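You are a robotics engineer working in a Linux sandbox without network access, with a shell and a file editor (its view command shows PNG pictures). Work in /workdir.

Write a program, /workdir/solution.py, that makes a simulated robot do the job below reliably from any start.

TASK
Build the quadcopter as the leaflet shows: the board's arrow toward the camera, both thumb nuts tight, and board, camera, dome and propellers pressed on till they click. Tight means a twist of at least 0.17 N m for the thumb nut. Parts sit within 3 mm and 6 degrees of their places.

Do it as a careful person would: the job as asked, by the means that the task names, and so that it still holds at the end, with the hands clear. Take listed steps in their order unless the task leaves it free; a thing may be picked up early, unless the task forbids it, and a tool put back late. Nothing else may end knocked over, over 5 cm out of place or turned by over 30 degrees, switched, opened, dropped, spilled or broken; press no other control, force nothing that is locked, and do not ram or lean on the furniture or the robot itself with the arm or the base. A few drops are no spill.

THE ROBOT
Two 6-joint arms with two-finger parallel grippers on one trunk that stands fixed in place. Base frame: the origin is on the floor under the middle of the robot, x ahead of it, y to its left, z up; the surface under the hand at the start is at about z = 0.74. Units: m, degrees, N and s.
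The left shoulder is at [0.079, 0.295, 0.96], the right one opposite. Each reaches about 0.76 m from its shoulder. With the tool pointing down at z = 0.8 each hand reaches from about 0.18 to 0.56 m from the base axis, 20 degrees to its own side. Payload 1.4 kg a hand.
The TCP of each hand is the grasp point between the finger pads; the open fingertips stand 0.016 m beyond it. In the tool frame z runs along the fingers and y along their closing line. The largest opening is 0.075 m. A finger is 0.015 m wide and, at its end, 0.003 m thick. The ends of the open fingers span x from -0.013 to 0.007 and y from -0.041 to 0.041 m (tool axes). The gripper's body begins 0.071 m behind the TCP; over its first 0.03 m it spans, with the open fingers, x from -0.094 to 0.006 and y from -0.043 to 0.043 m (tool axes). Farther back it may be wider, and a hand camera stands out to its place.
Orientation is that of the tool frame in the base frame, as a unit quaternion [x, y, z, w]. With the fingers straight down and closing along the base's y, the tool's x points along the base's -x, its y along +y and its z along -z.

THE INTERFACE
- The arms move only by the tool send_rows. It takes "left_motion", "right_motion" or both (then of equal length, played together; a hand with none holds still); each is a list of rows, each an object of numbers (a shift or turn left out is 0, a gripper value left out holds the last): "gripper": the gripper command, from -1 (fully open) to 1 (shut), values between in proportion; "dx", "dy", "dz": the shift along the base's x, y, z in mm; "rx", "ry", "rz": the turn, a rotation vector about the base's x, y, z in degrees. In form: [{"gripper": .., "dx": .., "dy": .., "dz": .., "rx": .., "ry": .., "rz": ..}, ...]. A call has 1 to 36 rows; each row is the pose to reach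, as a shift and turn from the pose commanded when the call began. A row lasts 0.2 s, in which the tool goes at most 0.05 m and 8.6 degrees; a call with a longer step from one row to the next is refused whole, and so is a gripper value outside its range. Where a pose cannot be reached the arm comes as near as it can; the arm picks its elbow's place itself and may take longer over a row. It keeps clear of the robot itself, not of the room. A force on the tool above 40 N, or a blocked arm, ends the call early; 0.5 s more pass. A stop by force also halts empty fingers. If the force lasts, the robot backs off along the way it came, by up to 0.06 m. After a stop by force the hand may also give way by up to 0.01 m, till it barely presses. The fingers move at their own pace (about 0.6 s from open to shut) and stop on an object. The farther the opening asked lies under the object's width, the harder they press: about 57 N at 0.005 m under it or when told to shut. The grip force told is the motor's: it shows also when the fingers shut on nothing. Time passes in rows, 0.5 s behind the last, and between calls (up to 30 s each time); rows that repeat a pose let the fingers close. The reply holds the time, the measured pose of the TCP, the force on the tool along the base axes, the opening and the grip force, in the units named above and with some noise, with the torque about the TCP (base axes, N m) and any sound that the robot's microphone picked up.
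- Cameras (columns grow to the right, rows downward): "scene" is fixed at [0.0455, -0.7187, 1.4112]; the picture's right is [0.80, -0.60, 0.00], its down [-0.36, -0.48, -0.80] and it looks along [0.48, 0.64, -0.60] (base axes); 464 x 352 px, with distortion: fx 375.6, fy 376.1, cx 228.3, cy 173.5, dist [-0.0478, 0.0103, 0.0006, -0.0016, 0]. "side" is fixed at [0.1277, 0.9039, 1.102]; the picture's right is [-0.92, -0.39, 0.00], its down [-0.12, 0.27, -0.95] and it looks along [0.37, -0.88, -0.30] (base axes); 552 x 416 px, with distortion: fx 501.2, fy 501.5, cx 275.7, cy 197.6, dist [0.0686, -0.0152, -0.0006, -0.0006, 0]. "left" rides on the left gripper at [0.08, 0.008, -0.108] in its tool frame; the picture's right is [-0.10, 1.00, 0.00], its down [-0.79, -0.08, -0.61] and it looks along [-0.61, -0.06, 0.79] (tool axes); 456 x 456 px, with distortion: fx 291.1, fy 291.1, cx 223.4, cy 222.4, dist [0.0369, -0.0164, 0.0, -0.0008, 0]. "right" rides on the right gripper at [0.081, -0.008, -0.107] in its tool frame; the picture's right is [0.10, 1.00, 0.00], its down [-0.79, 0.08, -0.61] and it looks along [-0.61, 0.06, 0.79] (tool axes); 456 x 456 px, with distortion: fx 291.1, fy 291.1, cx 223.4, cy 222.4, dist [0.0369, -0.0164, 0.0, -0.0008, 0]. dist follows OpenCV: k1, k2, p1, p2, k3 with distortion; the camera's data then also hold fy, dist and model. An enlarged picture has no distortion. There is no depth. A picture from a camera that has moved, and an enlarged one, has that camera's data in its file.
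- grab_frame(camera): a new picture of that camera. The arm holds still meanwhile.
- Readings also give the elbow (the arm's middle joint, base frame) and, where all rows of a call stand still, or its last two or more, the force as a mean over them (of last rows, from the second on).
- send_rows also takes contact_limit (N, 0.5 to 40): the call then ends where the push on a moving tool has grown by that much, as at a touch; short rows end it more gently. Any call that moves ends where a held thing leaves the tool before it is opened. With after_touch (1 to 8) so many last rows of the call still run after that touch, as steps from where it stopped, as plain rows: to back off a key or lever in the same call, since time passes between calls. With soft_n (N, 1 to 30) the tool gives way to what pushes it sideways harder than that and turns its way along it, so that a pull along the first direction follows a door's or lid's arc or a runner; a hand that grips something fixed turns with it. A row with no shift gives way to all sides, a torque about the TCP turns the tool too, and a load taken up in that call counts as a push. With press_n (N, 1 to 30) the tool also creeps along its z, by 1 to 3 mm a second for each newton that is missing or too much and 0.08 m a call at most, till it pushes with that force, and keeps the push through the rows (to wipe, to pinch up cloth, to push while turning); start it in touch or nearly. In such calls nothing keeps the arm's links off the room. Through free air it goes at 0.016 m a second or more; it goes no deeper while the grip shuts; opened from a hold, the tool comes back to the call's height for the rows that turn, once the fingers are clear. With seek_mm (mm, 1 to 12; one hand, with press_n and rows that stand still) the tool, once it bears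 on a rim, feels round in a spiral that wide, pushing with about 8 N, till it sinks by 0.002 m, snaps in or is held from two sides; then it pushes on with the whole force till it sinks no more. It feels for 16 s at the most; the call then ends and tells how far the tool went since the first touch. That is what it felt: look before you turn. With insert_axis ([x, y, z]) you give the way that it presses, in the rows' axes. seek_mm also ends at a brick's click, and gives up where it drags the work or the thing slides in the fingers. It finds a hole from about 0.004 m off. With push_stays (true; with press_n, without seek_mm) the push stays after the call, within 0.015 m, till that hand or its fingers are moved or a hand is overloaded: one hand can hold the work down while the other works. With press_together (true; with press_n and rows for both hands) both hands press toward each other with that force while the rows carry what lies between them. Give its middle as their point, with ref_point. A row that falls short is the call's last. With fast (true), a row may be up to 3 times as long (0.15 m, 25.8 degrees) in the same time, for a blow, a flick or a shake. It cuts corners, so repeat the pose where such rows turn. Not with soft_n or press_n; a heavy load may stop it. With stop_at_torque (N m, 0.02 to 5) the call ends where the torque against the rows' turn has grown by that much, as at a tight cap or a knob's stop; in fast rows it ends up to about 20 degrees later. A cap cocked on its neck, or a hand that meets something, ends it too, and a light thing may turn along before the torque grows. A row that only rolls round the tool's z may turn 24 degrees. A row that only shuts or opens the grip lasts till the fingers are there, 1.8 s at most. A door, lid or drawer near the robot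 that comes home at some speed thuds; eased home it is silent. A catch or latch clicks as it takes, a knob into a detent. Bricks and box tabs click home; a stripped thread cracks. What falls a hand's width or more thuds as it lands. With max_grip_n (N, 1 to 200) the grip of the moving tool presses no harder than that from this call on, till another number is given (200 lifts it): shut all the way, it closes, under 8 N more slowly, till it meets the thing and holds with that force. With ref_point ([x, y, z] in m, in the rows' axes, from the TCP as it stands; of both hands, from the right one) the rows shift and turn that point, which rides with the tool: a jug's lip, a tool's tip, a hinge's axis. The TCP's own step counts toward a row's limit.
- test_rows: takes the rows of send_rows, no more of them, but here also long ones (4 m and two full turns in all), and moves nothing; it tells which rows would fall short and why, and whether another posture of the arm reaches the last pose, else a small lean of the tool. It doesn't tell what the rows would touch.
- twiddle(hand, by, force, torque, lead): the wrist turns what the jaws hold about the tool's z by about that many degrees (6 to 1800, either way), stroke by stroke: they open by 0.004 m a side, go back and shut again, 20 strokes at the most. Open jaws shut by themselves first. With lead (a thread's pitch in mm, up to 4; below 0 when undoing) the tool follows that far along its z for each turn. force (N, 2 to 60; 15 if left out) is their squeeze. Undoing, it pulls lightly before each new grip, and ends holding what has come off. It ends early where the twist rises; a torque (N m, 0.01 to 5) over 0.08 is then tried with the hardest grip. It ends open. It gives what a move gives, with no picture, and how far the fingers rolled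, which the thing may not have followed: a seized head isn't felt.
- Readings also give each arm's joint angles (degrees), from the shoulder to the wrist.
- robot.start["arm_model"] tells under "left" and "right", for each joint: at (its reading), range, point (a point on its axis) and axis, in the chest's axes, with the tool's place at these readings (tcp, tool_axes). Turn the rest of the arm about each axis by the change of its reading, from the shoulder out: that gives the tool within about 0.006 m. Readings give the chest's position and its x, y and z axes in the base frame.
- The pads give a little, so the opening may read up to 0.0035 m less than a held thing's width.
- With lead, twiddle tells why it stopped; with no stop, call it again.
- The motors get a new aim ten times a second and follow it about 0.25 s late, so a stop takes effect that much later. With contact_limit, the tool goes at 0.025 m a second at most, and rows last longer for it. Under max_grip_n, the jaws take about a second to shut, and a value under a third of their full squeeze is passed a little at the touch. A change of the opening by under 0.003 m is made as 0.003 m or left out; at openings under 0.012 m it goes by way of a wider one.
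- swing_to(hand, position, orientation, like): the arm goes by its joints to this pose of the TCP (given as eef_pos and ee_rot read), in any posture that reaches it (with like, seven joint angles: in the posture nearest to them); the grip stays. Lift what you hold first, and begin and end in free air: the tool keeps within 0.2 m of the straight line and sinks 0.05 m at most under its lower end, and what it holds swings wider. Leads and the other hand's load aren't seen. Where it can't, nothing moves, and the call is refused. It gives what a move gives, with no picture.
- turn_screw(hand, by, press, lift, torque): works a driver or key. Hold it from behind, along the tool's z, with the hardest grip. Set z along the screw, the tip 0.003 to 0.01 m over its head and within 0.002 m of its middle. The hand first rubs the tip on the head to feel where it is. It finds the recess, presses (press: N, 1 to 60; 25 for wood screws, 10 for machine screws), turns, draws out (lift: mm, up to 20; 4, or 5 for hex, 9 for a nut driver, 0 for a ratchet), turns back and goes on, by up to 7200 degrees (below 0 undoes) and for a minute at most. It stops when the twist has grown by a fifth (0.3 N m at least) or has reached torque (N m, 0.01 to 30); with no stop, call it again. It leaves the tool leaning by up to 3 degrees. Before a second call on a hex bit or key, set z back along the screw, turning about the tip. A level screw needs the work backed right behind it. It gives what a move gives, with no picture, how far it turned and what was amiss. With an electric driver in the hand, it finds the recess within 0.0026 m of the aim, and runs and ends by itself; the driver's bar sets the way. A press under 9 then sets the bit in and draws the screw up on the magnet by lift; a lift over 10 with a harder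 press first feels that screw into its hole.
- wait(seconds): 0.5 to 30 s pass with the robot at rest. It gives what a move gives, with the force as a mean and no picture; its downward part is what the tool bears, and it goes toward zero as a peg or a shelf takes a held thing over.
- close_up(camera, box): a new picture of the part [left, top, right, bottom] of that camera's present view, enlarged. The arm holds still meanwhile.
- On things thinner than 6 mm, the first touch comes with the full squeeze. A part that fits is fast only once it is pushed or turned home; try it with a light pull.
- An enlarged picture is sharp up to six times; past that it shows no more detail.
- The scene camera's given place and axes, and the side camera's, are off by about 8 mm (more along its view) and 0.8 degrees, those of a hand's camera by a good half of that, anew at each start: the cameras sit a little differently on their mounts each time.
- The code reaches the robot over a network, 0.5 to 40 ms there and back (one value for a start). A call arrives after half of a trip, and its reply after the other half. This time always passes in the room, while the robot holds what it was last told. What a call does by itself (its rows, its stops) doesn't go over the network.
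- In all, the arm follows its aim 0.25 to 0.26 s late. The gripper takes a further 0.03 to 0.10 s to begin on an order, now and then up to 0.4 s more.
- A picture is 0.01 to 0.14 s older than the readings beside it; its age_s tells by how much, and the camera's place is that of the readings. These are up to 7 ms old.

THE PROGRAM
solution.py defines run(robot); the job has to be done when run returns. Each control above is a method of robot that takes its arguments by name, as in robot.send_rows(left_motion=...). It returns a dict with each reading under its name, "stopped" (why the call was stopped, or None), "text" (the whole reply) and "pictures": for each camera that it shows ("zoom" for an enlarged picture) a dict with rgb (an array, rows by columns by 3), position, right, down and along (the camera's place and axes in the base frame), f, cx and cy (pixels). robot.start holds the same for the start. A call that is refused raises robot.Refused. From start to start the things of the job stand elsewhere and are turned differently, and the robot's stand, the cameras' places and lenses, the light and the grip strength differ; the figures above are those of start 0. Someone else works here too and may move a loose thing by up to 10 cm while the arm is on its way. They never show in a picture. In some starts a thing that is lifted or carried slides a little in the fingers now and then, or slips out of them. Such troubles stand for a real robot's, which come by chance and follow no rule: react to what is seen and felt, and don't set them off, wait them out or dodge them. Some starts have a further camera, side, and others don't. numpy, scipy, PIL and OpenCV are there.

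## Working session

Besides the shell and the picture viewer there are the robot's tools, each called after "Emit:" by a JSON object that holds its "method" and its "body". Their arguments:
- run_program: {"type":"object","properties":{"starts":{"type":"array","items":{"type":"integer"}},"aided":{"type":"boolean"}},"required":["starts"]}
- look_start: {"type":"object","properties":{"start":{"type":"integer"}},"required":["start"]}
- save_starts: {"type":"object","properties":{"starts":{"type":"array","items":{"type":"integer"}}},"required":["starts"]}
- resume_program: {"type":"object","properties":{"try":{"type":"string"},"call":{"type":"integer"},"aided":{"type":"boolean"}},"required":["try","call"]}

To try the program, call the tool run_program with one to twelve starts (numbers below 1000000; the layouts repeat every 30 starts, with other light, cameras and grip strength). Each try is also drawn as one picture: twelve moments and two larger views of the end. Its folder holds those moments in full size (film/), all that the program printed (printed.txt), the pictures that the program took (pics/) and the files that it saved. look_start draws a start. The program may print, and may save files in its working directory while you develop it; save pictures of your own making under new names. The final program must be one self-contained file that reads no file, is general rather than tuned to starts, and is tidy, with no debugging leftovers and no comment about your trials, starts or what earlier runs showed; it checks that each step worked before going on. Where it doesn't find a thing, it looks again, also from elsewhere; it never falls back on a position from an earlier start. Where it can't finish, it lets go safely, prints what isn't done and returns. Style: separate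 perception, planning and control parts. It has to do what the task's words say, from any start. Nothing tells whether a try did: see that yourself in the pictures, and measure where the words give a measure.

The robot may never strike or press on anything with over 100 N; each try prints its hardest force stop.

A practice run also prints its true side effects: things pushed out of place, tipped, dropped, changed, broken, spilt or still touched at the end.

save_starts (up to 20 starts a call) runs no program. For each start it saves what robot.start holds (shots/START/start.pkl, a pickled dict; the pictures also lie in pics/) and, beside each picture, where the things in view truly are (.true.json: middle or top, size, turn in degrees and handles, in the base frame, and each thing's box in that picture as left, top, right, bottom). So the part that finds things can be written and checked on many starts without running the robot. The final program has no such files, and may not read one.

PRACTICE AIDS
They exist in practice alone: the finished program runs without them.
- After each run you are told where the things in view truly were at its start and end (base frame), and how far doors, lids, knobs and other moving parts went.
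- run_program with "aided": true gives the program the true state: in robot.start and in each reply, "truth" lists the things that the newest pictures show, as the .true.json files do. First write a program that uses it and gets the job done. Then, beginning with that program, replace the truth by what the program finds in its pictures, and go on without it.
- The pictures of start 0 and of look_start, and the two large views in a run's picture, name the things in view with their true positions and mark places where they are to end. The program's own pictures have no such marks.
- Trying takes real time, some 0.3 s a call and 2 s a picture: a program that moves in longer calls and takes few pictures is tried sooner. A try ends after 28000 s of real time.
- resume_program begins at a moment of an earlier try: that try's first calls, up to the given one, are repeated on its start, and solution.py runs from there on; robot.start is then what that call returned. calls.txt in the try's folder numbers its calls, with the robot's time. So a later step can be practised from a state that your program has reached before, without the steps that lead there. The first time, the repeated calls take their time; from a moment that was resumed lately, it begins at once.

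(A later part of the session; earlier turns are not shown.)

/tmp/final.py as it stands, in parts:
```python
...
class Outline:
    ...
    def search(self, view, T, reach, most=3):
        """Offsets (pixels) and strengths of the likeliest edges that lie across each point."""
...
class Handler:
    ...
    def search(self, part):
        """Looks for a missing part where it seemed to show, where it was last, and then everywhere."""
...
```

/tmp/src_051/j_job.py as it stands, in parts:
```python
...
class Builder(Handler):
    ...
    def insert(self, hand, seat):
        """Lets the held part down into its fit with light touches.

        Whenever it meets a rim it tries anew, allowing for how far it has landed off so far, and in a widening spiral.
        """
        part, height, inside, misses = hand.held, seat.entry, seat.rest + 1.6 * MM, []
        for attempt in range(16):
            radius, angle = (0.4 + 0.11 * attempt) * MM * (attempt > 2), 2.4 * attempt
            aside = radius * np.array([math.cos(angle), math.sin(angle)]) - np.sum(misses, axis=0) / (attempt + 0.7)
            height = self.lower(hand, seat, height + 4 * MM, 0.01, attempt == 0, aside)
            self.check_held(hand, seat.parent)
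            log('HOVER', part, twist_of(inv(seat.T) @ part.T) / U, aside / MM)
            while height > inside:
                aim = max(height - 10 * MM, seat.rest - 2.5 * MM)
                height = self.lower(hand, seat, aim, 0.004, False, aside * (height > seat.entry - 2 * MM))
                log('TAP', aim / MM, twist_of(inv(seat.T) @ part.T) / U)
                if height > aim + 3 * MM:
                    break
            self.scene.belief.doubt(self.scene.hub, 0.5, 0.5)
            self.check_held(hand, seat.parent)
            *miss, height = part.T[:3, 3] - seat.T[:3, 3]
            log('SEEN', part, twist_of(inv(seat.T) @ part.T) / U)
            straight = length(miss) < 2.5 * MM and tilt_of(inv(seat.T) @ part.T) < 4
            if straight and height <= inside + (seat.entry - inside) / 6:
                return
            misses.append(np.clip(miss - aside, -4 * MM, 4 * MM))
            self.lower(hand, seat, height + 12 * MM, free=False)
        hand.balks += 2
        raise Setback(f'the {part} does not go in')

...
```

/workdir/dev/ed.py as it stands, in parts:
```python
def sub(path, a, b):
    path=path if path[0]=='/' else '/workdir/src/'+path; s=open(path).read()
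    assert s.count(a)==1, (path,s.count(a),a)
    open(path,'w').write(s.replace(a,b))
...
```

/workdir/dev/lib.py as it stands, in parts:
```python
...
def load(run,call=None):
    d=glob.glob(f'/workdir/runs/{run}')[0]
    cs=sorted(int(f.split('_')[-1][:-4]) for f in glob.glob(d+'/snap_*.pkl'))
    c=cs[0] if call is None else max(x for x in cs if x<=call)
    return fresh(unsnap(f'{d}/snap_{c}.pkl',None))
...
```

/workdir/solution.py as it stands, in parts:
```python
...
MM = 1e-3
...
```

```bash
cd /workdir && cat src/c_parts.py && cat dev/full.sh dev/sum.sh dev/final.py
```

```text
# ======================================================================================
# Perception: the kit and the gripper (mm; each part stands on z = 0)
# ======================================================================================

DECK, BEAM, PLATE, MOTOR, MAST = 10.0, 23.5, 27.5, 43.0, 60.0
STUD, REACH, MAST_AT, SOCKET_AT = 52.0, 118.0, 58.0, -57.4
# The gripper's largest opening (m).
WIDE = 0.075
ARM_COLOURS = {45: 'white', 135: 'white', 225: 'red', 315: 'red'}
PROP_COLOURS = {45: 'blue', 135: 'orange', 225: 'blue', 315: 'orange'}


def bevelled(a, b, z0, z1, cut, colour, edges):
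    rings = ((cut, z0), (0, z0 + cut), (0, z1 - cut), (cut, z1))
    return Solid([[(x, y, z) for x, y in cut_rectangle(a - d, b - d, 0.02 if d else cut)] for d, z in rings],
                 colour, edges)


def pin(x, y, radius, z0, z1, colour):
    return lathe(x, y, [(radius, z0), (radius, z1 - 1.5), (radius - 1, z1)], colour, 12, 'outline')


def tab(x0, x1, y0, y1):
    rings = ((0, DECK), (0, DECK + 3.2), (0.7, DECK + 3.9))
    return Solid([[(x, y, z) for x, y in rectangle(x0 + d, x1 - d, y0 + d, y1 - d)] for d, z in rings],
                 'black', 'outline')


def hub_solids(colour):
    solids = [prism(cut_rectangle(68, 68, 39.8), 5, DECK, colour), prism(circle(0, 0, 55, 8), 0, 5, 'black', 'none'),
              tab(-7.5, 7.5, -47.1, -45), patch([(-7.1, -27), (0, -40.2), (7.1, -27)], DECK, 'yellow'),
              lathe(0, MAST_AT, [(5.9, DECK), (5.9, MAST - 0.8), (5.1, MAST)], 'black', 16, 'outline'),
              pin(0, MAST_AT, 3, MAST, 67, 'steel')]
    for yaw, mark in ARM_COLOURS.items():
        seat = [patch(rectangle(33, 66, -8, 8), DECK, mark), pin(39, 0, 2.45, DECK, 21, 'steel'),
                pin(59, 0, 2.45, DECK, 21, 'steel')]
        solids += [solid.turned(yaw) for solid in seat] + [tab(19, 21.2, -7.5, 7.5).turned(yaw - 45)]
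    for side in (-1, 1):
        solids += [lathe(side * STUD, 0, [(5.35, DECK), (5.35, BEAM)], 'brass', 6, 'all'),
                   pin(side * STUD, 0, 2.9, BEAM, 41.8, 'steel'),
                   patch(rectangle(side * 15 - 2.5, side * 15 + 2.5, -15, 15), DECK, 'yellow'),
                   tab(side * 13.25 - 1, side * 13.25 + 1, -65.8, -47.2)]
    return solids


def arm_solids(colour):
    return [lathe(0, 0, [(20.35, 0), (20.35, BEAM)], colour, 24), box(-86, -15, -8, 8, DECK, BEAM, colour),
            box(-45.7, -15, -7.7, 7.7, 0, DECK, colour), pin(-28, 0, 1.95, BEAM, 31.8, colour),
            box(-51, -36, -2.8, 2.8, BEAM, 24.4, 'black', 'outline'),
            patch(rectangle(-51, -36, -0.8, 0.8), 24.4, 'yellow'),
            lathe(0, 0, [(13.9, BEAM), (13.9, 36.8)], 'black', 24),
            lathe(0, 0, [(13.95, 36.8), (13.95, 40.3), (12.1, MOTOR)], 'steel', 24), pin(0, 0, 2.5, MOTOR, 51, 'steel'),
            *[patch(circle(x, 0, 3, 16), BEAM, 'hole') for x in (-79, -59)],
            *[patch(circle(x, y, 2.26, 6), MOTOR, 'orange') for x, y in circle(0, 0, 8.8, 6)]]


def guard_solids(colour):
    solids = (bow(0, 14.95, 19.6, 0, 360, 0, 11.9, colour, 20) + bow(-28, 2.6, 6.6, 0, 360, 0, 4.8, colour, 12)
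              + bow(0, 56.1, 59.1, -70, 70, 21, 28, colour, 14) + [box(-23, -19, -3, 3, 0, 4.8, colour, 'outline')])
    for yaw in (-62, 0, 62):
        solids += [box(18.6, 58.9, -1.9, 1.9, 0, 3.4, colour).turned(yaw),
                   box(56.4, 58.9, -1.9, 1.9, 3.4, 21, colour).turned(yaw)]
    return solids


def plate_solids(colour):
    half = [box(42, 62, -11.9, 11.9, 0, 3.9, colour), patch(circle(STUD, 0, 3.7, 16), 3.9, 'steel'),
            box(19.4, 22.1, -40.8, 40.8, 4, 16.3, colour), box(-19.4, 19.4, 38.4, 40.8, 4, 16.3, colour)]
    return [prism(cut_rectangle(42, 44, 14), 0, 4, colour)] + half + [solid.turned(180) for solid in half]


def battery_solids(colour):
    return [bevelled(18.35, 37, 0, 30, 2.2, colour, 'outline'), patch(rectangle(-15.6, 15.6, -7.1, 7.1), 30, 'white')]


def board_solids(colour):
    rail = Solid([[(x, y, z) for x, y in rectangle(12.4, 17.9 - d, d - 17.9, 17.9 - d)]
                  for d, z in ((0.7, 0), (0, 0.7), (0, 8.7))], 'black', 'outline')
    return [box(-18, 18, -18, 18, 8.7, 10.6, colour), box(-4.6, 4.6, -4.6, 4.6, 10.6, 12, 'black'),
            prism([(-7, -7), (0, -17), (7, -7)], 10.6, 12.3, 'yellow'), rail, rail.turned(180)]


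def camera_solids(colour):
    lens = lathe(0, 0, [(7.05, 9), (7.05, 19.4), (6.4, 20)], 'black', 16).moved(pose(rx(90), (0, 0, 13 * MM)))
    return [bevelled(11, 9, 0, 24, 2, colour, 'all'), lens]


def nut_solids(colour):
    return [lathe(0, 0, [(7.45, 0), (7.45, 9)], colour), lathe(0, 0, [(12.3, 9), (12.3, 21)], colour, 24),
            patch(circle(0, 0, 4.5, 16), 21, 'black')]


def dome_solids(colour):
    return [lathe(0, 0, [(17.05, 0), (17.05, 12), (12.05, 16)], colour, 24)]


def prop_solids(colour):
    rings = [[(8.8 * math.sin(u) * math.cos(v), 1.1 * math.sin(u) * math.sin(v), 25.8 - 23.8 * math.cos(u))
              for v in np.arange(8) * math.pi / 4] for u in np.linspace(0.12, math.pi - 0.12, 9)]
    pitch = -18.8 if colour == 'blue' else 18.8
    blade = Solid(rings, colour, 'outline').moved(pose(rx(pitch) @ ry(90) @ rz(90), (0, 0, 4.9 * MM)))
    return [lathe(0, 0, [(7.5, 0), (7.5, 14), (4.5, 16)], colour), blade, blade.turned(180)]


def gripper_solids(opening):
    """The fingers at an opening (m) and the body behind them, in the tool frame."""
    half, solids = opening / MM / 2, []
    # Height, front edge, back edge, inner face and outer face of a finger.
    levels = [(-54, 8.9, -86, 3.8, 22.5), (-44.5, 6.9, -60.9, 3.25, 21.3), (-26.7, 7.1, -42.8, 1.95, 13.45),
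              (-8.9, 6.5, -24.5, 0.25, 7), (15, 6.8, -5.4, -0.05, 2.85), (16, 5.1, -3.3, 0.65, 1.6)]
    for side in (1, -1):
        rings = [[(x, y, z) for x, y in rectangle(back, front, *sorted((side * (half + inner), side * (half + outer))))]
                 for z, front, back, inner, outer in levels]
        solids += [Solid(rings[k:k + 2], 'gripper', 'outline') for k in range(len(rings) - 1)]
        solids.append(box(-94, 7, *sorted((side * (half + 3), side * (half + 23))), -62, -54, 'gripper', 'none'))
    return solids + [box(-40, 7, half - 35, half + 22, -64, -56, 'gripper', 'none'),
                     box(-94, 7, -43, 43, -101, -63, 'gripper', 'none')]


@functools.lru_cache(maxsize=8)
def gripper_model(opening):
    return Model(gripper_solids(opening))
#!/bin/bash
cat > /tmp/xf.py <<PY
def run(robot):
    global MOST_SETBACKS
    MOST_SETBACKS=${1:-8}
    b=Builder(Spy(robot))
    try: b.build()
    finally: b.finish()
PY
/workdir/dev/mk.sh dev/hooks.py dev/xl.py /tmp/xf.py
#!/bin/bash
# sum.sh RUN : setbacks, rakes etc. of each try
for d in /workdir/runs/$1_*; do echo "$(basename $d): $(grep -E "SETBACK|RAKED|SHOVE|LOST|left the tool" $d/log.txt | awk '{ if ($3=="SETBACK") {s=$1":"; for(i=5;i<=NF;i++) s=s" "$i; printf "[%s] ",s} else if ($3=="rows") printf "%s:LEFT ",$1; else printf "%s:%s-%s ",$1,$3,$5 }' | cut -c1-${W:-600})"; done
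"""Builds the tidy solution (no dev hooks) and lints it. usage: final.py [out]"""
import glob,re,sys,ast,builtins,collections
out=sys.argv[1] if len(sys.argv)>1 else '/tmp/final.py'
text='\n\n\n'.join(open(f).read().strip('\n') for f in sorted(glob.glob('/workdir/src/*.py')))+'\n'
text=''.join(l for l in text.splitlines(True) if not re.match(r'\s+(log|show|checkpoint)\(',l))
text=re.sub(r"(# =+\n)\n(class |def )",r"\1\n\n\2",text)
open(out,'w').write(text); tree=ast.parse(text); L=text.split('\n'); print(len(L),'lines')
for i,l in enumerate(L,1):
    if len(l)>120 or l!=l.rstrip(): print('LONG',i,len(l),l.strip()[:70])
loads=collections.Counter(); stores=set()
for n in ast.walk(tree):
    if isinstance(n,ast.Name): (loads.update([n.id]) if isinstance(n.ctx,ast.Load) else stores.add(n.id))
    elif isinstance(n,ast.Attribute): (loads.update([n.attr]) if isinstance(n.ctx,ast.Load) else stores.add('.'+n.attr))
    elif isinstance(n,(ast.FunctionDef,ast.ClassDef)): stores.add(n.name)
    elif isinstance(n,ast.arg): stores.add(n.arg)
    elif isinstance(n,ast.alias): stores.add((n.asname or n.name).split('.')[0])
    elif isinstance(n,ast.ExceptHandler) and n.name: stores.add(n.name)
print('unused',sorted(s for s in stores if not loads[s.lstrip('.')] and not s.startswith('_')))
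print('undefined',sorted({n.id for n in ast.walk(tree) if isinstance(n,ast.Name) and n.id not in stores and not hasattr(builtins,n.id)}))
for f in ast.walk(tree):
    if isinstance(f,ast.FunctionDef):
        ld={n.id for n in ast.walk(f) if isinstance(n,ast.Name) and isinstance(n.ctx,ast.Load)}
        st={n.id for n in ast.walk(f) if isinstance(n,ast.Name) and isinstance(n.ctx,ast.Store)}|{a.arg for a in f.args.args}
        if st-ld-{'_','self','cls'}: print('unused local',f.name,st-ld-{'_','self','cls'})
```

```bash
cd /workdir && ls runs | grep -E "^(046|048|051)" | tr '\n' ' '; echo; grep -E "battery" runs/051_start206/log.txt | head -40; cat dev/xl.py | head -60
```

```text
046_start164 046_start165 046_start166 046_start168 046_start169 046_start170 046_start171 046_start174 046_start175 046_start177 046_start186 046_start233 048_start178 048_start179 048_start181 048_start182 048_start183 048_start184 048_start185 048_start188 048_start189 048_start190 048_start191 048_start192 051_start202 051_start206 051_start207 051_start208 051_start209 051_start210 051_start211 051_start212 051_start213 051_start214 051_start215 051_start216 
10 7s try left teal battery [44.11  7.05 73.96] 20.79 0.84 0.93 67.00 0.97 1.00
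11 7s confirm teal battery 0.86 267.00 (0.99 1.00) 4.28
28 17s follow left teal battery 1.00 7.27 0.92 52.00 2.90 [-2.73 -4.2   0.72 -0.25  0.34 -0.12]
38 24s follow left teal battery 0.78 2.90 0.92 40.00 0.57 [ 0.3   0.18 -0.69  0.15  0.14  0.13]
54 46s follow right teal battery 0.91 7.66 0.90 61.20 0.15 [ 0.08  0.24  0.37  0.35 -0.33  0.12]
81 75s follow right teal battery 0.65 2.99 0.91 40.20 0.13 [ 0.12  0.13 -0.06 -0.02 -0.01  0.16]
103 97s follow left teal battery 0.50 3.94 0.92 49.00 0.41 [ 0.13  0.25 -0.08 -0.01  0.19  0.22]
113 105s follow left teal battery 0.45 2.27 0.91 36.60 0.06 [ 0.11 -0.01  0.12 -0.03 -0.    0.05]
120 109s follow left teal battery 0.86 2.17 0.89 61.40 0.37 [ 0.32  0.15  0.01 -0.01  0.06  0.12]
135 125s follow right teal battery 0.69 1.66 0.92 39.40 0.34 [-0.09  0.08  0.36  0.   -0.02  0.08]
142 130s follow right teal battery 0.56 1.66 0.92 32.60 0.42 [-0.33  0.17 -0.17 -0.07 -0.01  0.05]
164 147s follow right teal battery 1.00 2.79 0.90 84.20 1.32 [-0.61 -0.45 -0.39 -0.06  0.   -0.16]
164 147s MOVE teal battery left 1.41 tilt 0.00 [43.81  7.01] [33. 34.] 60.00 aside
168 155s follow left teal battery 1.00 3.17 0.92 110.00 0.32 [-0.2   0.22  0.04 -0.01 -0.   -0.11]
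169 155s follow left teal battery 1.00 6.06 0.82 354.00 1.05 [-0.15 -0.33 -0.01 -0.07  0.14 -0.04]
171 156s follow left teal battery 1.00 8.31 0.81 332.00 0.63 [ 0.28 -0.2  -0.05 -0.26  0.05 -0.05]
173 159s gripped teal battery 36.60 36.70
175 160s held teal battery 0.88 270.00 [ 0.07 -0.21  0.19 -0.22 -0.09 -0.06] free 0.88 [ 0.08 -0.19  0.23 -0.21 -0.1  -0.06]
179 163s held teal battery 0.87 269.00 [ 0.1  -0.17  0.23 -0.2  -0.01 -0.08] free 0.87 [ 0.1  -0.15  0.27 -0.2  -0.01 -0.08]
181 165s held teal battery 0.85 271.00 [ 0.07 -0.23  0.17 -0.24  0.01 -0.1 ] free 0.85 [ 0.07 -0.21  0.21 -0.24  0.02 -0.1 ]
185 168s follow left teal battery 1.00 12.49 0.91 111.00 0.84 [0.94 1.04 0.78 0.08 0.04 0.12]
209 194s follow right teal battery 0.79 2.27 0.81 56.40 0.19 [-0.02 -0.1  -0.12 -0.06 -0.03 -0.28]
282 270s follow left teal battery 0.90 1.99 0.90 55.80 0.28 [-0.23  0.11 -0.03  0.06 -0.01 -0.33]
454 434s follow left teal battery 1.00 3.09 0.85 107.00 0.79 [-0.38 -0.25  0.    0.16  0.16  0.03]
554 509s follow right teal battery 0.22 2.04 0.91 13.00 0.40 [-0.01 -0.23 -0.68 -0.06  0.05 -0.02]
1121 1162s follow right teal battery 1.00 2.33 0.86 46.00 0.82 [-0.09  0.45 -0.53 -0.05  0.16  0.02]
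1125 1163s follow right teal battery 1.00 1.82 0.87 51.40 0.78 [ 0.43 -0.15 -0.07  0.04  0.12 -0.09]
1136 1175s follow right teal battery 1.00 2.21 0.87 51.60 3.30 [ 0.92 -1.7  -0.53  0.04  0.18 -0.23]
1168 1204s MOVE teal battery left 0.75 tilt 0.00 [32.82 33.98] [36.06 -3.93] 85.17 seat
1174 1212s follow left teal battery 1.00 3.46 0.91 111.00 0.55 [-0.33 -0.12  0.39  0.05 -0.03 -0.22]
1175 1212s follow left teal battery 1.00 7.97 0.79 352.00 1.14 [ 0.22 -0.39 -0.15  0.03  0.09 -0.04]
1177 1213s follow left teal battery 1.00 8.70 0.77 333.00 1.41 [-0.3  -0.59 -0.21  0.02  0.05 -0.2 ]
1179 1215s gripped teal battery 36.60 36.70
1181 1216s held teal battery 0.88 270.00 [ 0.11  0.1   0.52  0.05 -0.03 -0.17] free 0.86 [ 0.13  0.16  0.61  0.06 -0.03 -0.16]
1185 1220s held teal battery 0.91 275.00 [ 0.13  0.23  0.6   0.15 -0.05 -0.23] free 0.90 [ 0.15  0.29  0.71  0.17 -0.06 -0.22]
1186 1220s held teal battery 0.90 276.00 [ 0.14  0.23  0.61  0.16 -0.06 -0.23] free 0.90 [ 0.16  0.3   0.71  0.17 -0.08 -0.22]
1189 1222s held teal battery 0.91 274.00 [ 0.13  0.2   0.59  0.15 -0.04 -0.22] free 0.90 [ 0.14  0.27  0.68  0.16 -0.06 -0.21]
1191 1223s held teal battery 0.90 274.00 [ 0.14  0.19  0.6   0.11 -0.07 -0.23] free 0.89 [ 0.15  0.25  0.7   0.12 -0.08 -0.23]
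1191 1223s HOVER teal battery [-0.53  2.46 14.31  0.01 -0.42 -0.01] [0. 0.]
1193 1225s held teal battery 0.91 271.00 [ 0.14  0.12  0.55  0.07 -0.07 -0.23] free 0.90 [ 0.15  0.18  0.64  0.08 -0.09 -0.22]
def fresh(b):
    for p in b.scene.parts: p.model=Model(SOLIDS[p.kind](p.colour)); p.lies=lies_of(p.model,p.period)
    b.planner.grips={p.kind:Grips.of_loose(p,upright_holds(p.kind),np.eye(4)) for p in {p.kind:p for p in b.scene.parts}.values()}
    if not hasattr(b,'steps'): b.steps=leaflet(b.scene.hub)
    for st in b.steps:
        for s in st: s.entry,s.rest=np.array(FITS[s.kind])*MM
    for h in b.hands:
        for k,v in dict(clicked=False,pressing=False,balks=0,width=None,zoom=None,swaying=False).items():
            if not hasattr(h,k): setattr(h,k,v)
    for p in b.scene.parts:
        if not hasattr(p,'sought'): p.sought=False
    if not isinstance(getattr(b.scene,'hints',None),dict): b.scene.hints={str(p):[] for p in b.scene.parts}
    if not hasattr(b.planner,'failures'): b.planner.failures=[]
    if not hasattr(b.scene,'bare'): b.scene.bare=b.planner.unknown.heights<TABLE
    if not hasattr(b,'running'): b.running={h:[0.08] for h in b.hands}
    return b
def side(robot,p,w=.16,cam='side'):
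    pic=robot.start['pictures'].get(cam) or robot.grab_frame(camera=cam)['pictures'][cam]
    robot.start['pictures'][cam]=pic
    q=apply(inv(camera_pose(pic)),p); u=q[:2]/q[2]*pic['f']+(pic['cx'],pic['cy']); r=w/2*pic['f']/q[2]
    z=robot.close_up(camera=cam,box=[int(u[0]-r),int(u[1]-r*.7),int(u[0]+r),int(u[1]+r*.7)])['pictures']['zoom']
    cv2.imwrite(f's{DEV.calls:04d}.jpg',z['rgb'][:,:,::-1])
def remap(b,d):
    """dev: rebuild the table map of an old snapshot from its survey pictures"""
    import glob,json
    fs=sorted(glob.glob(d+'/pics/*.json'))[:120]; js=[json.load(open(f)) for f in fs]; out=[]
    for hand,angles,vote in b.scene.glimpses[:40]:
        c=[(np.abs(hand.linkage.solve(camera_pose(p)@inv(hand.told_mount))-angles).max(),f,p) for f,p in zip(fs,js) if f.endswith(hand.name+'.json')]
        e,f,p=min(c,key=lambda x:x[0])
        if e<.3: out.append((hand,angles,colour_masks(View(dict(p,rgb=cv2.imread(f[:-4]+'png')[:,:,::-1]),hand.white))['plain']))
    b.scene.glimpses=out; b.scene.map_table(); site=b.planner.site; b.planner=Planner(b.scene); b.planner.site=site
```

```bash
cd /workdir && sed -n 1,140p src/h_plan.py
```

```text
# ======================================================================================
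# Planning: grips, room for the gripper, and places on the table
# ======================================================================================

# How high over its seat a part first meets its fit, and how high it rests until it is fastened (mm).
FITS = {'camera': (4.5, 1.5), 'board': (4.5, 1.3), 'arm': (11, 0), 'plate': (18.3, 0.5), 'nut': (14.3, 6),
        'guard': (19.5, 0), 'prop': (8, 1.5), 'battery': (13, 0), 'dome': (7, 1.5)}
CLICKING = ('camera', 'board', 'prop', 'dome')


class Seat:
    """A place that the leaflet shows for a part: a pose on the hub, or on the part in another seat."""

    def __init__(self, base, kind, colour, x=0.0, y=0.0, z=0.0, yaw=0.0):
        self.base, self.kind, self.colour = base, kind, colour
        self.local = place(yaw=yaw) @ place(x * MM, y * MM, z * MM)
        self.entry, self.rest = np.array(FITS[kind]) * MM
        self.part, self.done = None, False

    def __str__(self):
        return f'{self.colour} {self.kind}'

    @property
    def parent(self):
        return self.base.part if isinstance(self.base, Seat) else self.base

    @property
    def T(self):
        return self.parent.T @ self.local

    def poses(self):
        """All poses of a part that fill this seat."""
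        return [self.T @ place(yaw=yaw) for yaw in range(0, 360, PERIODS.get(self.kind, 360) or 30)]

    def turn_like(self, goal):
        """Of the poses that fill this seat, settles on the one that is turned most like a goal."""
        self.local = inv(self.parent.T) @ min(self.poses(), key=lambda T: abs(wrap(yaw_of(inv(T) @ goal))))

    def is_filled(self, off):
        """Whether a part that lies off this seat by a twist is in it, fastened or not."""
        turned = abs(off[5]) if PERIODS.get(self.kind, 360) and self.kind != 'prop' else 0
        return (length(off[:2]) < 2.5 * MM and off[2] < 2 * MM + (0 if self.done else self.rest)
                and max(length(off[3:5]), turned) < 5 * DEG)


def leaflet(hub):
    """The seats, step by step. The hub's camera is toward its -y, and the board's arrow toward the board's -y."""
    arms = {yaw: Seat(hub, 'arm', colour, REACH, yaw=yaw) for yaw, colour in ARM_COLOURS.items()}
    plate = Seat(hub, 'plate', 'black', 0, 0, BEAM)
    return [[Seat(hub, 'camera', 'red', 0, SOCKET_AT, DECK)], [Seat(hub, 'board', 'green', 0, 0, DECK)],
            list(arms.values()),
            [plate],
            [Seat(hub, 'nut', 'purple', side * STUD, 0, PLATE) for side in (-1, 1)],
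            [Seat(arm, 'guard', 'yellow', 0, 0, BEAM) for arm in arms.values()],
            [Seat(arm, 'prop', PROP_COLOURS[yaw], 0, 0, MOTOR) for yaw, arm in arms.items()],
            [Seat(plate, 'battery', 'teal', 0, 0, PLATE - BEAM)], [Seat(hub, 'dome', 'white', 0, MAST_AT, MAST)]]


ANY = tuple(range(0, 360, 15))
TILTS = (-10, 0, 8, 16, 24, 32, 40, 48)
# Where a part may be pinched: the middle and the fingertips' height (mm), the width (mm), the headings, and a cost.
HOLDS = {
    'hub': [((0, MAST_AT, 30), 11.8, ANY, 0)],
    'camera': [((0, 0, 8), 22, (90, 270), 0), ((0, -5.5, 6), 29, (0, 180), 3)],
    'board': [((0, 0, 6.2), 36, (0, 90, 180, 270), 0)],
    'arm': [((-52, 0, 13), 16, (0, 180), 0), ((0, 0, 26.5), 27.9, ANY, 0.5)],
    'plate': [((0, 0, 7), 44.2, (90, 270), 0)],
    'nut': [((0, 0, 9), 24.6, ANY, 0)],
    'guard': [((0, 0, 2.5), 39.2, ANY, 0), ((0, 0, 6.5), 39.2, ANY, 1.5)],
    'prop': [((0, 0, 3), 15, ANY, 0), ((0, 0, 9.8), 15, ANY, 3)],
    'battery': [((0, 0, 15), 36.7, (90, 270), 0)],
    'dome': [((0, 0, 2.5), 34.1, ANY, 0)],
}
# Where a part that lies on its side may also be pinched between its top and its bottom: the middle and the width (mm).
HOLDS_ACROSS = {'arm': [((-40, 0, 12.2), 24.4)], 'battery': [((-13, 0, 15), 30), ((13, 0, 15), 30)],
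                'camera': [((0, 0, 12), 24)], 'nut': [((0, 0, 10.5), 21)], 'prop': [((0, 0, 8), 16)],
                'dome': [((0, 0, 8), 16)], 'board': [((0, 0, 6), 12)]}
# The turns of the tool (degrees) with which a part may be set down on an edge, to drop onto its base when let go.
SLANTS = [(0, pitch, 0) for pitch in (0, -6, 6, -12, 12, -20, 20, -30, 30)] + [(-35, 0, 0), (35, 0, 0)]
PINCH = np.array([1, 0, 10]) * MM
FINGERTIP = np.array([(6.8, 0, 15), (5.1, 0, 16), (-3.3, 0, 16), (-5.4, 0, 15)]) * MM
# The room left beside each finger when taking a part, and when letting it go.
TAKE_GAP, LEAVE_GAP = 6 * MM, 4 * MM
NUT_OPENING = 0.036


def gripper_points():
    """Points along the edges of the shut gripper and of its camera, and how each moves with the opening."""
    camera, rails = box(74, 103, -20, 20, -137, -105, 'black'), box(-94, 7, -52, 52, -71, -58, 'black')
    model = Model([Solid(solid.rings, solid.colour) for solid in gripper_solids(0) + [camera, rails]])
    points, slides = [], []
    for a, b in model.edges[:, :2]:
        solid = np.searchsorted(model.first_corner, a, side='right') - 1
        hull, ends = model.hulls(model.corners)[solid], model.corners[[a, b]]
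        finger, count = abs(hull[:, 1].mean()) > 0.5 * MM and np.ptp(hull[:, 1]) < 30 * MM, length(ends[1] - ends[0])
        points.append(np.linspace(*ends, int(count / (4 * MM if ends[0, 2] > -30 * MM else 10 * MM)) + 2))
        slides.append(np.full(len(points[-1]), np.sign(hull[:, 1].mean()) / 2 if finger else 0.0))
    points, slides = np.vstack(points), np.concatenate(slides)
    keep = np.unique(np.c_[np.rint(points / (2 * MM)), slides], axis=0, return_index=True)[1]
    return points[keep], np.outer(slides[keep], (0, 1, 0))


GRIPPER_POINTS, GRIPPER_SLIDES = gripper_points()


def gripper_cloud(tools, openings):
    """The gripper's points at each of many tool poses."""
    points = GRIPPER_POINTS + GRIPPER_SLIDES * np.reshape(openings, (-1, 1, 1))
    return points @ tools[:, :3, :3].transpose(0, 2, 1) + tools[:, None, :3, 3]


def holding_down(hand):
    """The pose on the hub at which a hand's shut fingertips hold it down, leaning out of the other hand's way."""
    spot = np.array([-22 * hand.side, MAST_AT, DECK]) * MM
    return pose(rz(90 - 10 * hand.side) @ rx(-47 * hand.side) @ DOWN, spot) @ place(z=-16 * MM)


class Relief:
    """The heights of some bodies on a grid: what is met by anything that comes straight down."""

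    def __init__(self, bodies, corner, size, cell, floor):
        self.corner, self.cell = np.array(corner[:2]), cell
        self.heights = np.full([int(s / cell) for s in size], floor, np.float32)
        hulls = [hull for model, T in bodies for hull in model.hulls(apply(T, model.corners))]
        for hull in sorted(hulls, key=lambda h: h[:, 2].max()):
            cells = np.rint((hull[:, :2] - self.corner)[:, ::-1] / cell * 16).astype(np.int32)
            cv2.fillConvexPoly(self.heights, cv2.convexHull(cells), float(hull[:, 2].max()), shift=4)

    @classmethod
    def of_table(cls, bodies):
        return cls(bodies, GRID[0, 0], np.array(GRID.shape[:2]) * CELL + 1e-6, CELL / 2, TABLE - 3 * MM)

    def grown(self, by):
        wider = copy.copy(self)
        wider.heights = cv2.dilate(self.heights, disc(round(by / self.cell)))
        return wider

    def under(self, points):
        cells = np.rint((points[..., :2] - self.corner) / self.cell).astype(int)
        return self.heights[tuple(np.clip(cells[..., k], 0, self.heights.shape[k] - 1) for k in (0, 1))]
```

```bash
cd /workdir && python3 - <<'E'
import json,glob
f=sorted(glob.glob('shots/0/**/*.true.json',recursive=True))
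print(f)
seen={}
for g in f:
    j=json.load(open(g))
    for t in (j if isinstance(j,list) else j.get('things',j)):
        if isinstance(t,dict): seen[t.get('name')]=t
for k,t in seen.items(): print(k,{a:b for a,b in t.items() if a not in('name','box')})
E
```

```text
['shots/0/pics/000_left.true.json', 'shots/0/pics/000_right.true.json', 'shots/0/pics/000_scene.true.json', 'shots/0/pics/000_side.true.json']
quadcopter hub {'centre': [0.515, 0.034, 0.773], 'size': [0.136, 0.136, 0.067], 'yaw': 179.0, 'tilt': 0, 'foot_top_z': [0.74, 0.807]}
motor arm {'centre': [0.634, -0.167, 0.765], 'size': [0.106, 0.041, 0.051], 'yaw': -113.0, 'tilt': 0, 'foot_top_z': [0.74, 0.791]}
rotor guard {'centre': [0.678, -0.345, 0.754], 'size': [0.094, 0.111, 0.028], 'yaw': -71.0, 'tilt': 0, 'foot_top_z': [0.74, 0.768]}
top plate {'centre': [0.49, -0.1, 0.748], 'size': [0.124, 0.088, 0.017], 'yaw': 0.0, 'tilt': 0, 'foot_top_z': [0.74, 0.757]}
flight battery {'centre': [0.295, 0.305, 0.755], 'size': [0.037, 0.074, 0.03], 'yaw': 24.0, 'tilt': 0, 'foot_top_z': [0.74, 0.77]}
kit propeller {'centre': [0.374, 0.022, 0.748], 'size': [0.1, 0.018, 0.016], 'yaw': 3.0, 'tilt': 0, 'foot_top_z': [0.74, 0.756]}
control board {'centre': [0.372, 0.31, 0.745], 'size': [0.036, 0.036, 0.011], 'yaw': 150.0, 'tilt': 0, 'foot_top_z': [0.74, 0.75]}
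```

```bash
cd /workdir && cat > dev/taps.py <<'E'
import glob,re,sys,collections,numpy as np
runs=sys.argv[1:]
A=collections.defaultdict(list); S=collections.defaultdict(list); F=collections.defaultdict(list)
inside=dict(camera=1.5,board=1.3,arm=0,plate=.5,nut=6,guard=0,prop=1.5,battery=0,dome=1.5)
entry=dict(camera=4.5,board=4.5,arm=11,plate=18.3,nut=14.3,guard=19.5,prop=8,battery=13,dome=7)
for r in runs:
  for d in sorted(glob.glob(f'runs/{r}_*')):
    try: L=open(d+'/log.txt').read().split('\n')
    except: continue
    n=collections.Counter()
    for l in L:
        m=re.match(r'\d+ \d+s SEEN (\w+) (\w+) \[([^\]]*)\]',l)
        if not m: continue
        k=m[2]; v=np.array(m[3].split(),float); n[k]+=1
        i=inside[k]+1.6
        if v[2]<=i+(entry[k]-i)/6 and np.hypot(*v[:2])<2.5: A[k].append(n[k]); n[k]=0; S[k].append(v)
        else: F[k].append(v)
for k in A:
    a=np.array(A[k]); s=np.array(S[k]); f=np.array(F[k]) if F[k] else np.zeros((1,6))
    print(f'{k:8} n={len(a):3} mean {a.mean():.1f} max {a.max():2} | ok xy {s[:,:2].mean(0).round(2)} sd {s[:,:2].std(0).round(2)} |y| {np.abs(s[:,1]).mean():.2f} | fail xy {f[:,:2].mean(0).round(2)} sd {f[:,:2].std(0).round(2)} z {np.percentile(f[:,2],[10,50,90]).round(1)}')
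E
python3 dev/taps.py 046 048 051
```

```text
camera   n= 36 mean 1.6 max  8 | ok xy [0.08 0.34] sd [0.31 0.19] |y| 0.35 | fail xy [-0.23  0.03] sd [1.12 0.74] z [4.3 5.2 5.4]
board    n= 38 mean 1.7 max  7 | ok xy [0.05 0.12] sd [0.35 0.33] |y| 0.27 | fail xy [-0.03  0.1 ] sd [1.16 1.34] z [3.4 3.9 4.1]
arm      n=139 mean 1.2 max  4 | ok xy [-0.19 -0.04] sd [0.39 0.44] |y| 0.36 | fail xy [-0.98 -0.12] sd [1.02 1.44] z [10.3 10.8 11.1]
plate    n= 35 mean 1.1 max  2 | ok xy [-0.06  0.05] sd [0.39 0.42] |y| 0.36 | fail xy [-2.04  1.33] sd [0.34 0.4 ] z [18.1 18.2 18.2]
nut      n= 68 mean 1.7 max 11 | ok xy [0.01 0.  ] sd [0.36 0.36] |y| 0.27 | fail xy [0.41 0.01] sd [1.3  1.02] z [11.1 12.5 14. ]
guard    n=136 mean 1.0 max  2 | ok xy [-0.07 -0.08] sd [0.4  0.36] |y| 0.30 | fail xy [ 0.45 -0.03] sd [0. 0.] z [15.5 15.5 15.5]
prop     n=137 mean 1.3 max  6 | ok xy [ 0.07 -0.06] sd [0.44 0.31] |y| 0.25 | fail xy [-0.16  0.51] sd [1.27 1.46] z [4.9 6.7 7.2]
battery  n= 46 mean 4.5 max 21 | ok xy [0.05 0.2 ] sd [0.43 0.54] |y| 0.48 | fail xy [ 0.04 -0.23] sd [1.22 1.31] z [12.6 12.9 13.1]
dome     n= 35 mean 1.3 max  6 | ok xy [ 0.04 -0.36] sd [0.55 0.46] |y| 0.47 | fail xy [-0.14  0.51] sd [1.58 1.48] z [6.5 6.9 7.1]
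```

```bash
cd /workdir && cat > /tmp/rate.py <<'E'
import glob,re,sys,collections,numpy as np
inside=dict(camera=1.5,board=1.3,arm=0,plate=.5,nut=6,guard=0,prop=1.5,battery=0,dome=1.5)
entry=dict(camera=4.5,board=4.5,arm=11,plate=18.3,nut=14.3,guard=19.5,prop=8,battery=13,dome=7)
R=collections.defaultdict(lambda:[0,0]); pts=[]
for r in '041 042 044 045 046 048 051'.split():
  for d in sorted(glob.glob(f'runs/{r}_*')):
    try: L=open(d+'/log.txt').read().split('\n')
    except: continue
    n=0; yaw=0
    for l in L:
        if ' MOVE ' in l:
            n=0
            m=re.search(r'\] (-?[\d.]+) (seat|aside)',l); yaw=float(m[1]) if m else 0
        m=re.match(r'\d+ \d+s SEEN (\w+) (\w+) \[([^\]]*)\]',l)
        if not m: continue
        k=m[2]; v=np.array(m[3].split(),float); n+=1
        i=inside[k]+1.6; ok=v[2]<=i+(entry[k]-i)/6 and np.hypot(*v[:2])<2.5
        b=0 if n<=3 else 1 if n<=7 else 2 if n<=11 else 3
        R[k=='battery',b][0]+=ok; R[k=='battery',b][1]+=1
        if k=='battery': s=1 if yaw<0 else -1; pts.append((s*v[0],s*v[1],ok,n))
        if ok: n=0
for k in sorted(R): print(k,R[k],round(R[k][0]/R[k][1],2))
p=np.array(pts,float); np.save('/tmp/bp.npy',p)
for lo in np.arange(-2.5,2.5,.5):
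    q=p[(p[:,1]>=lo)&(p[:,1]<lo+.5)&(abs(p[:,0])<.8)]; r=p[(p[:,0]>=lo)&(p[:,0]<lo+.5)&(abs(p[:,1]+.4)<.6)]
    print(lo,'y:',len(q),int(q[:,2].sum()),'  x:',len(r),int(r[:,2].sum()))
print(p[p[:,3]<=3,:2].mean(0),p[p[:,3]<=3,:2].std(0))
E
python3 /tmp/rate.py
```

```text
(False, 0) [np.int64(1343), 1725] 0.78
(False, 1) [np.int64(32), 83] 0.39
(False, 2) [np.int64(4), 20] 0.2
(False, 3) [np.int64(0), 9] 0.0
(True, 0) [np.int64(54), 189] 0.29
(True, 1) [np.int64(16), 97] 0.16
(True, 2) [np.int64(8), 46] 0.17
(True, 3) [np.int64(7), 21] 0.33
-2.5 y: 0 0   x: 1 0
-2.0 y: 3 0   x: 4 0
-1.5 y: 15 3   x: 13 0
-1.0 y: 37 24   x: 33 17
-0.5 y: 36 31   x: 24 20
0.0 y: 33 23   x: 21 18
0.5 y: 26 4   x: 21 6
1.0 y: 25 0   x: 10 0
1.5 y: 6 0   x: 8 0
2.0 y: 5 0   x: 0 0
[-0.13216931  0.14111111] [0.92525875 1.07736271]
```

```bash
cd /workdir && python3 - <<'E'
import sys; sys.path.insert(0,'dev')
from ed import sub
sub('j_job.py',"""        for attempt in range(16):
            radius, angle = (0.4 + 0.11 * attempt) * MM * (attempt > 2), 2.4 * attempt
""","""        for attempt in range(24):
            radius, angle = 0.08 * attempt * MM, 2.4 * attempt
""")
E
diff -r src /tmp/src_051; bash dev/full.sh 30; python3 -c "import ast;ast.parse(open('/workdir/solution.py').read())" && wc -l solution.py
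```

```text
diff -r src/j_job.py /tmp/src_051/j_job.py
299,300c299,300
<         for attempt in range(24):
<             radius, angle = 0.08 * attempt * MM, 2.4 * attempt
---
>         for attempt in range(16):
>             radius, angle = (0.4 + 0.11 * attempt) * MM * (attempt > 2), 2.4 * attempt
2637 solution.py
```

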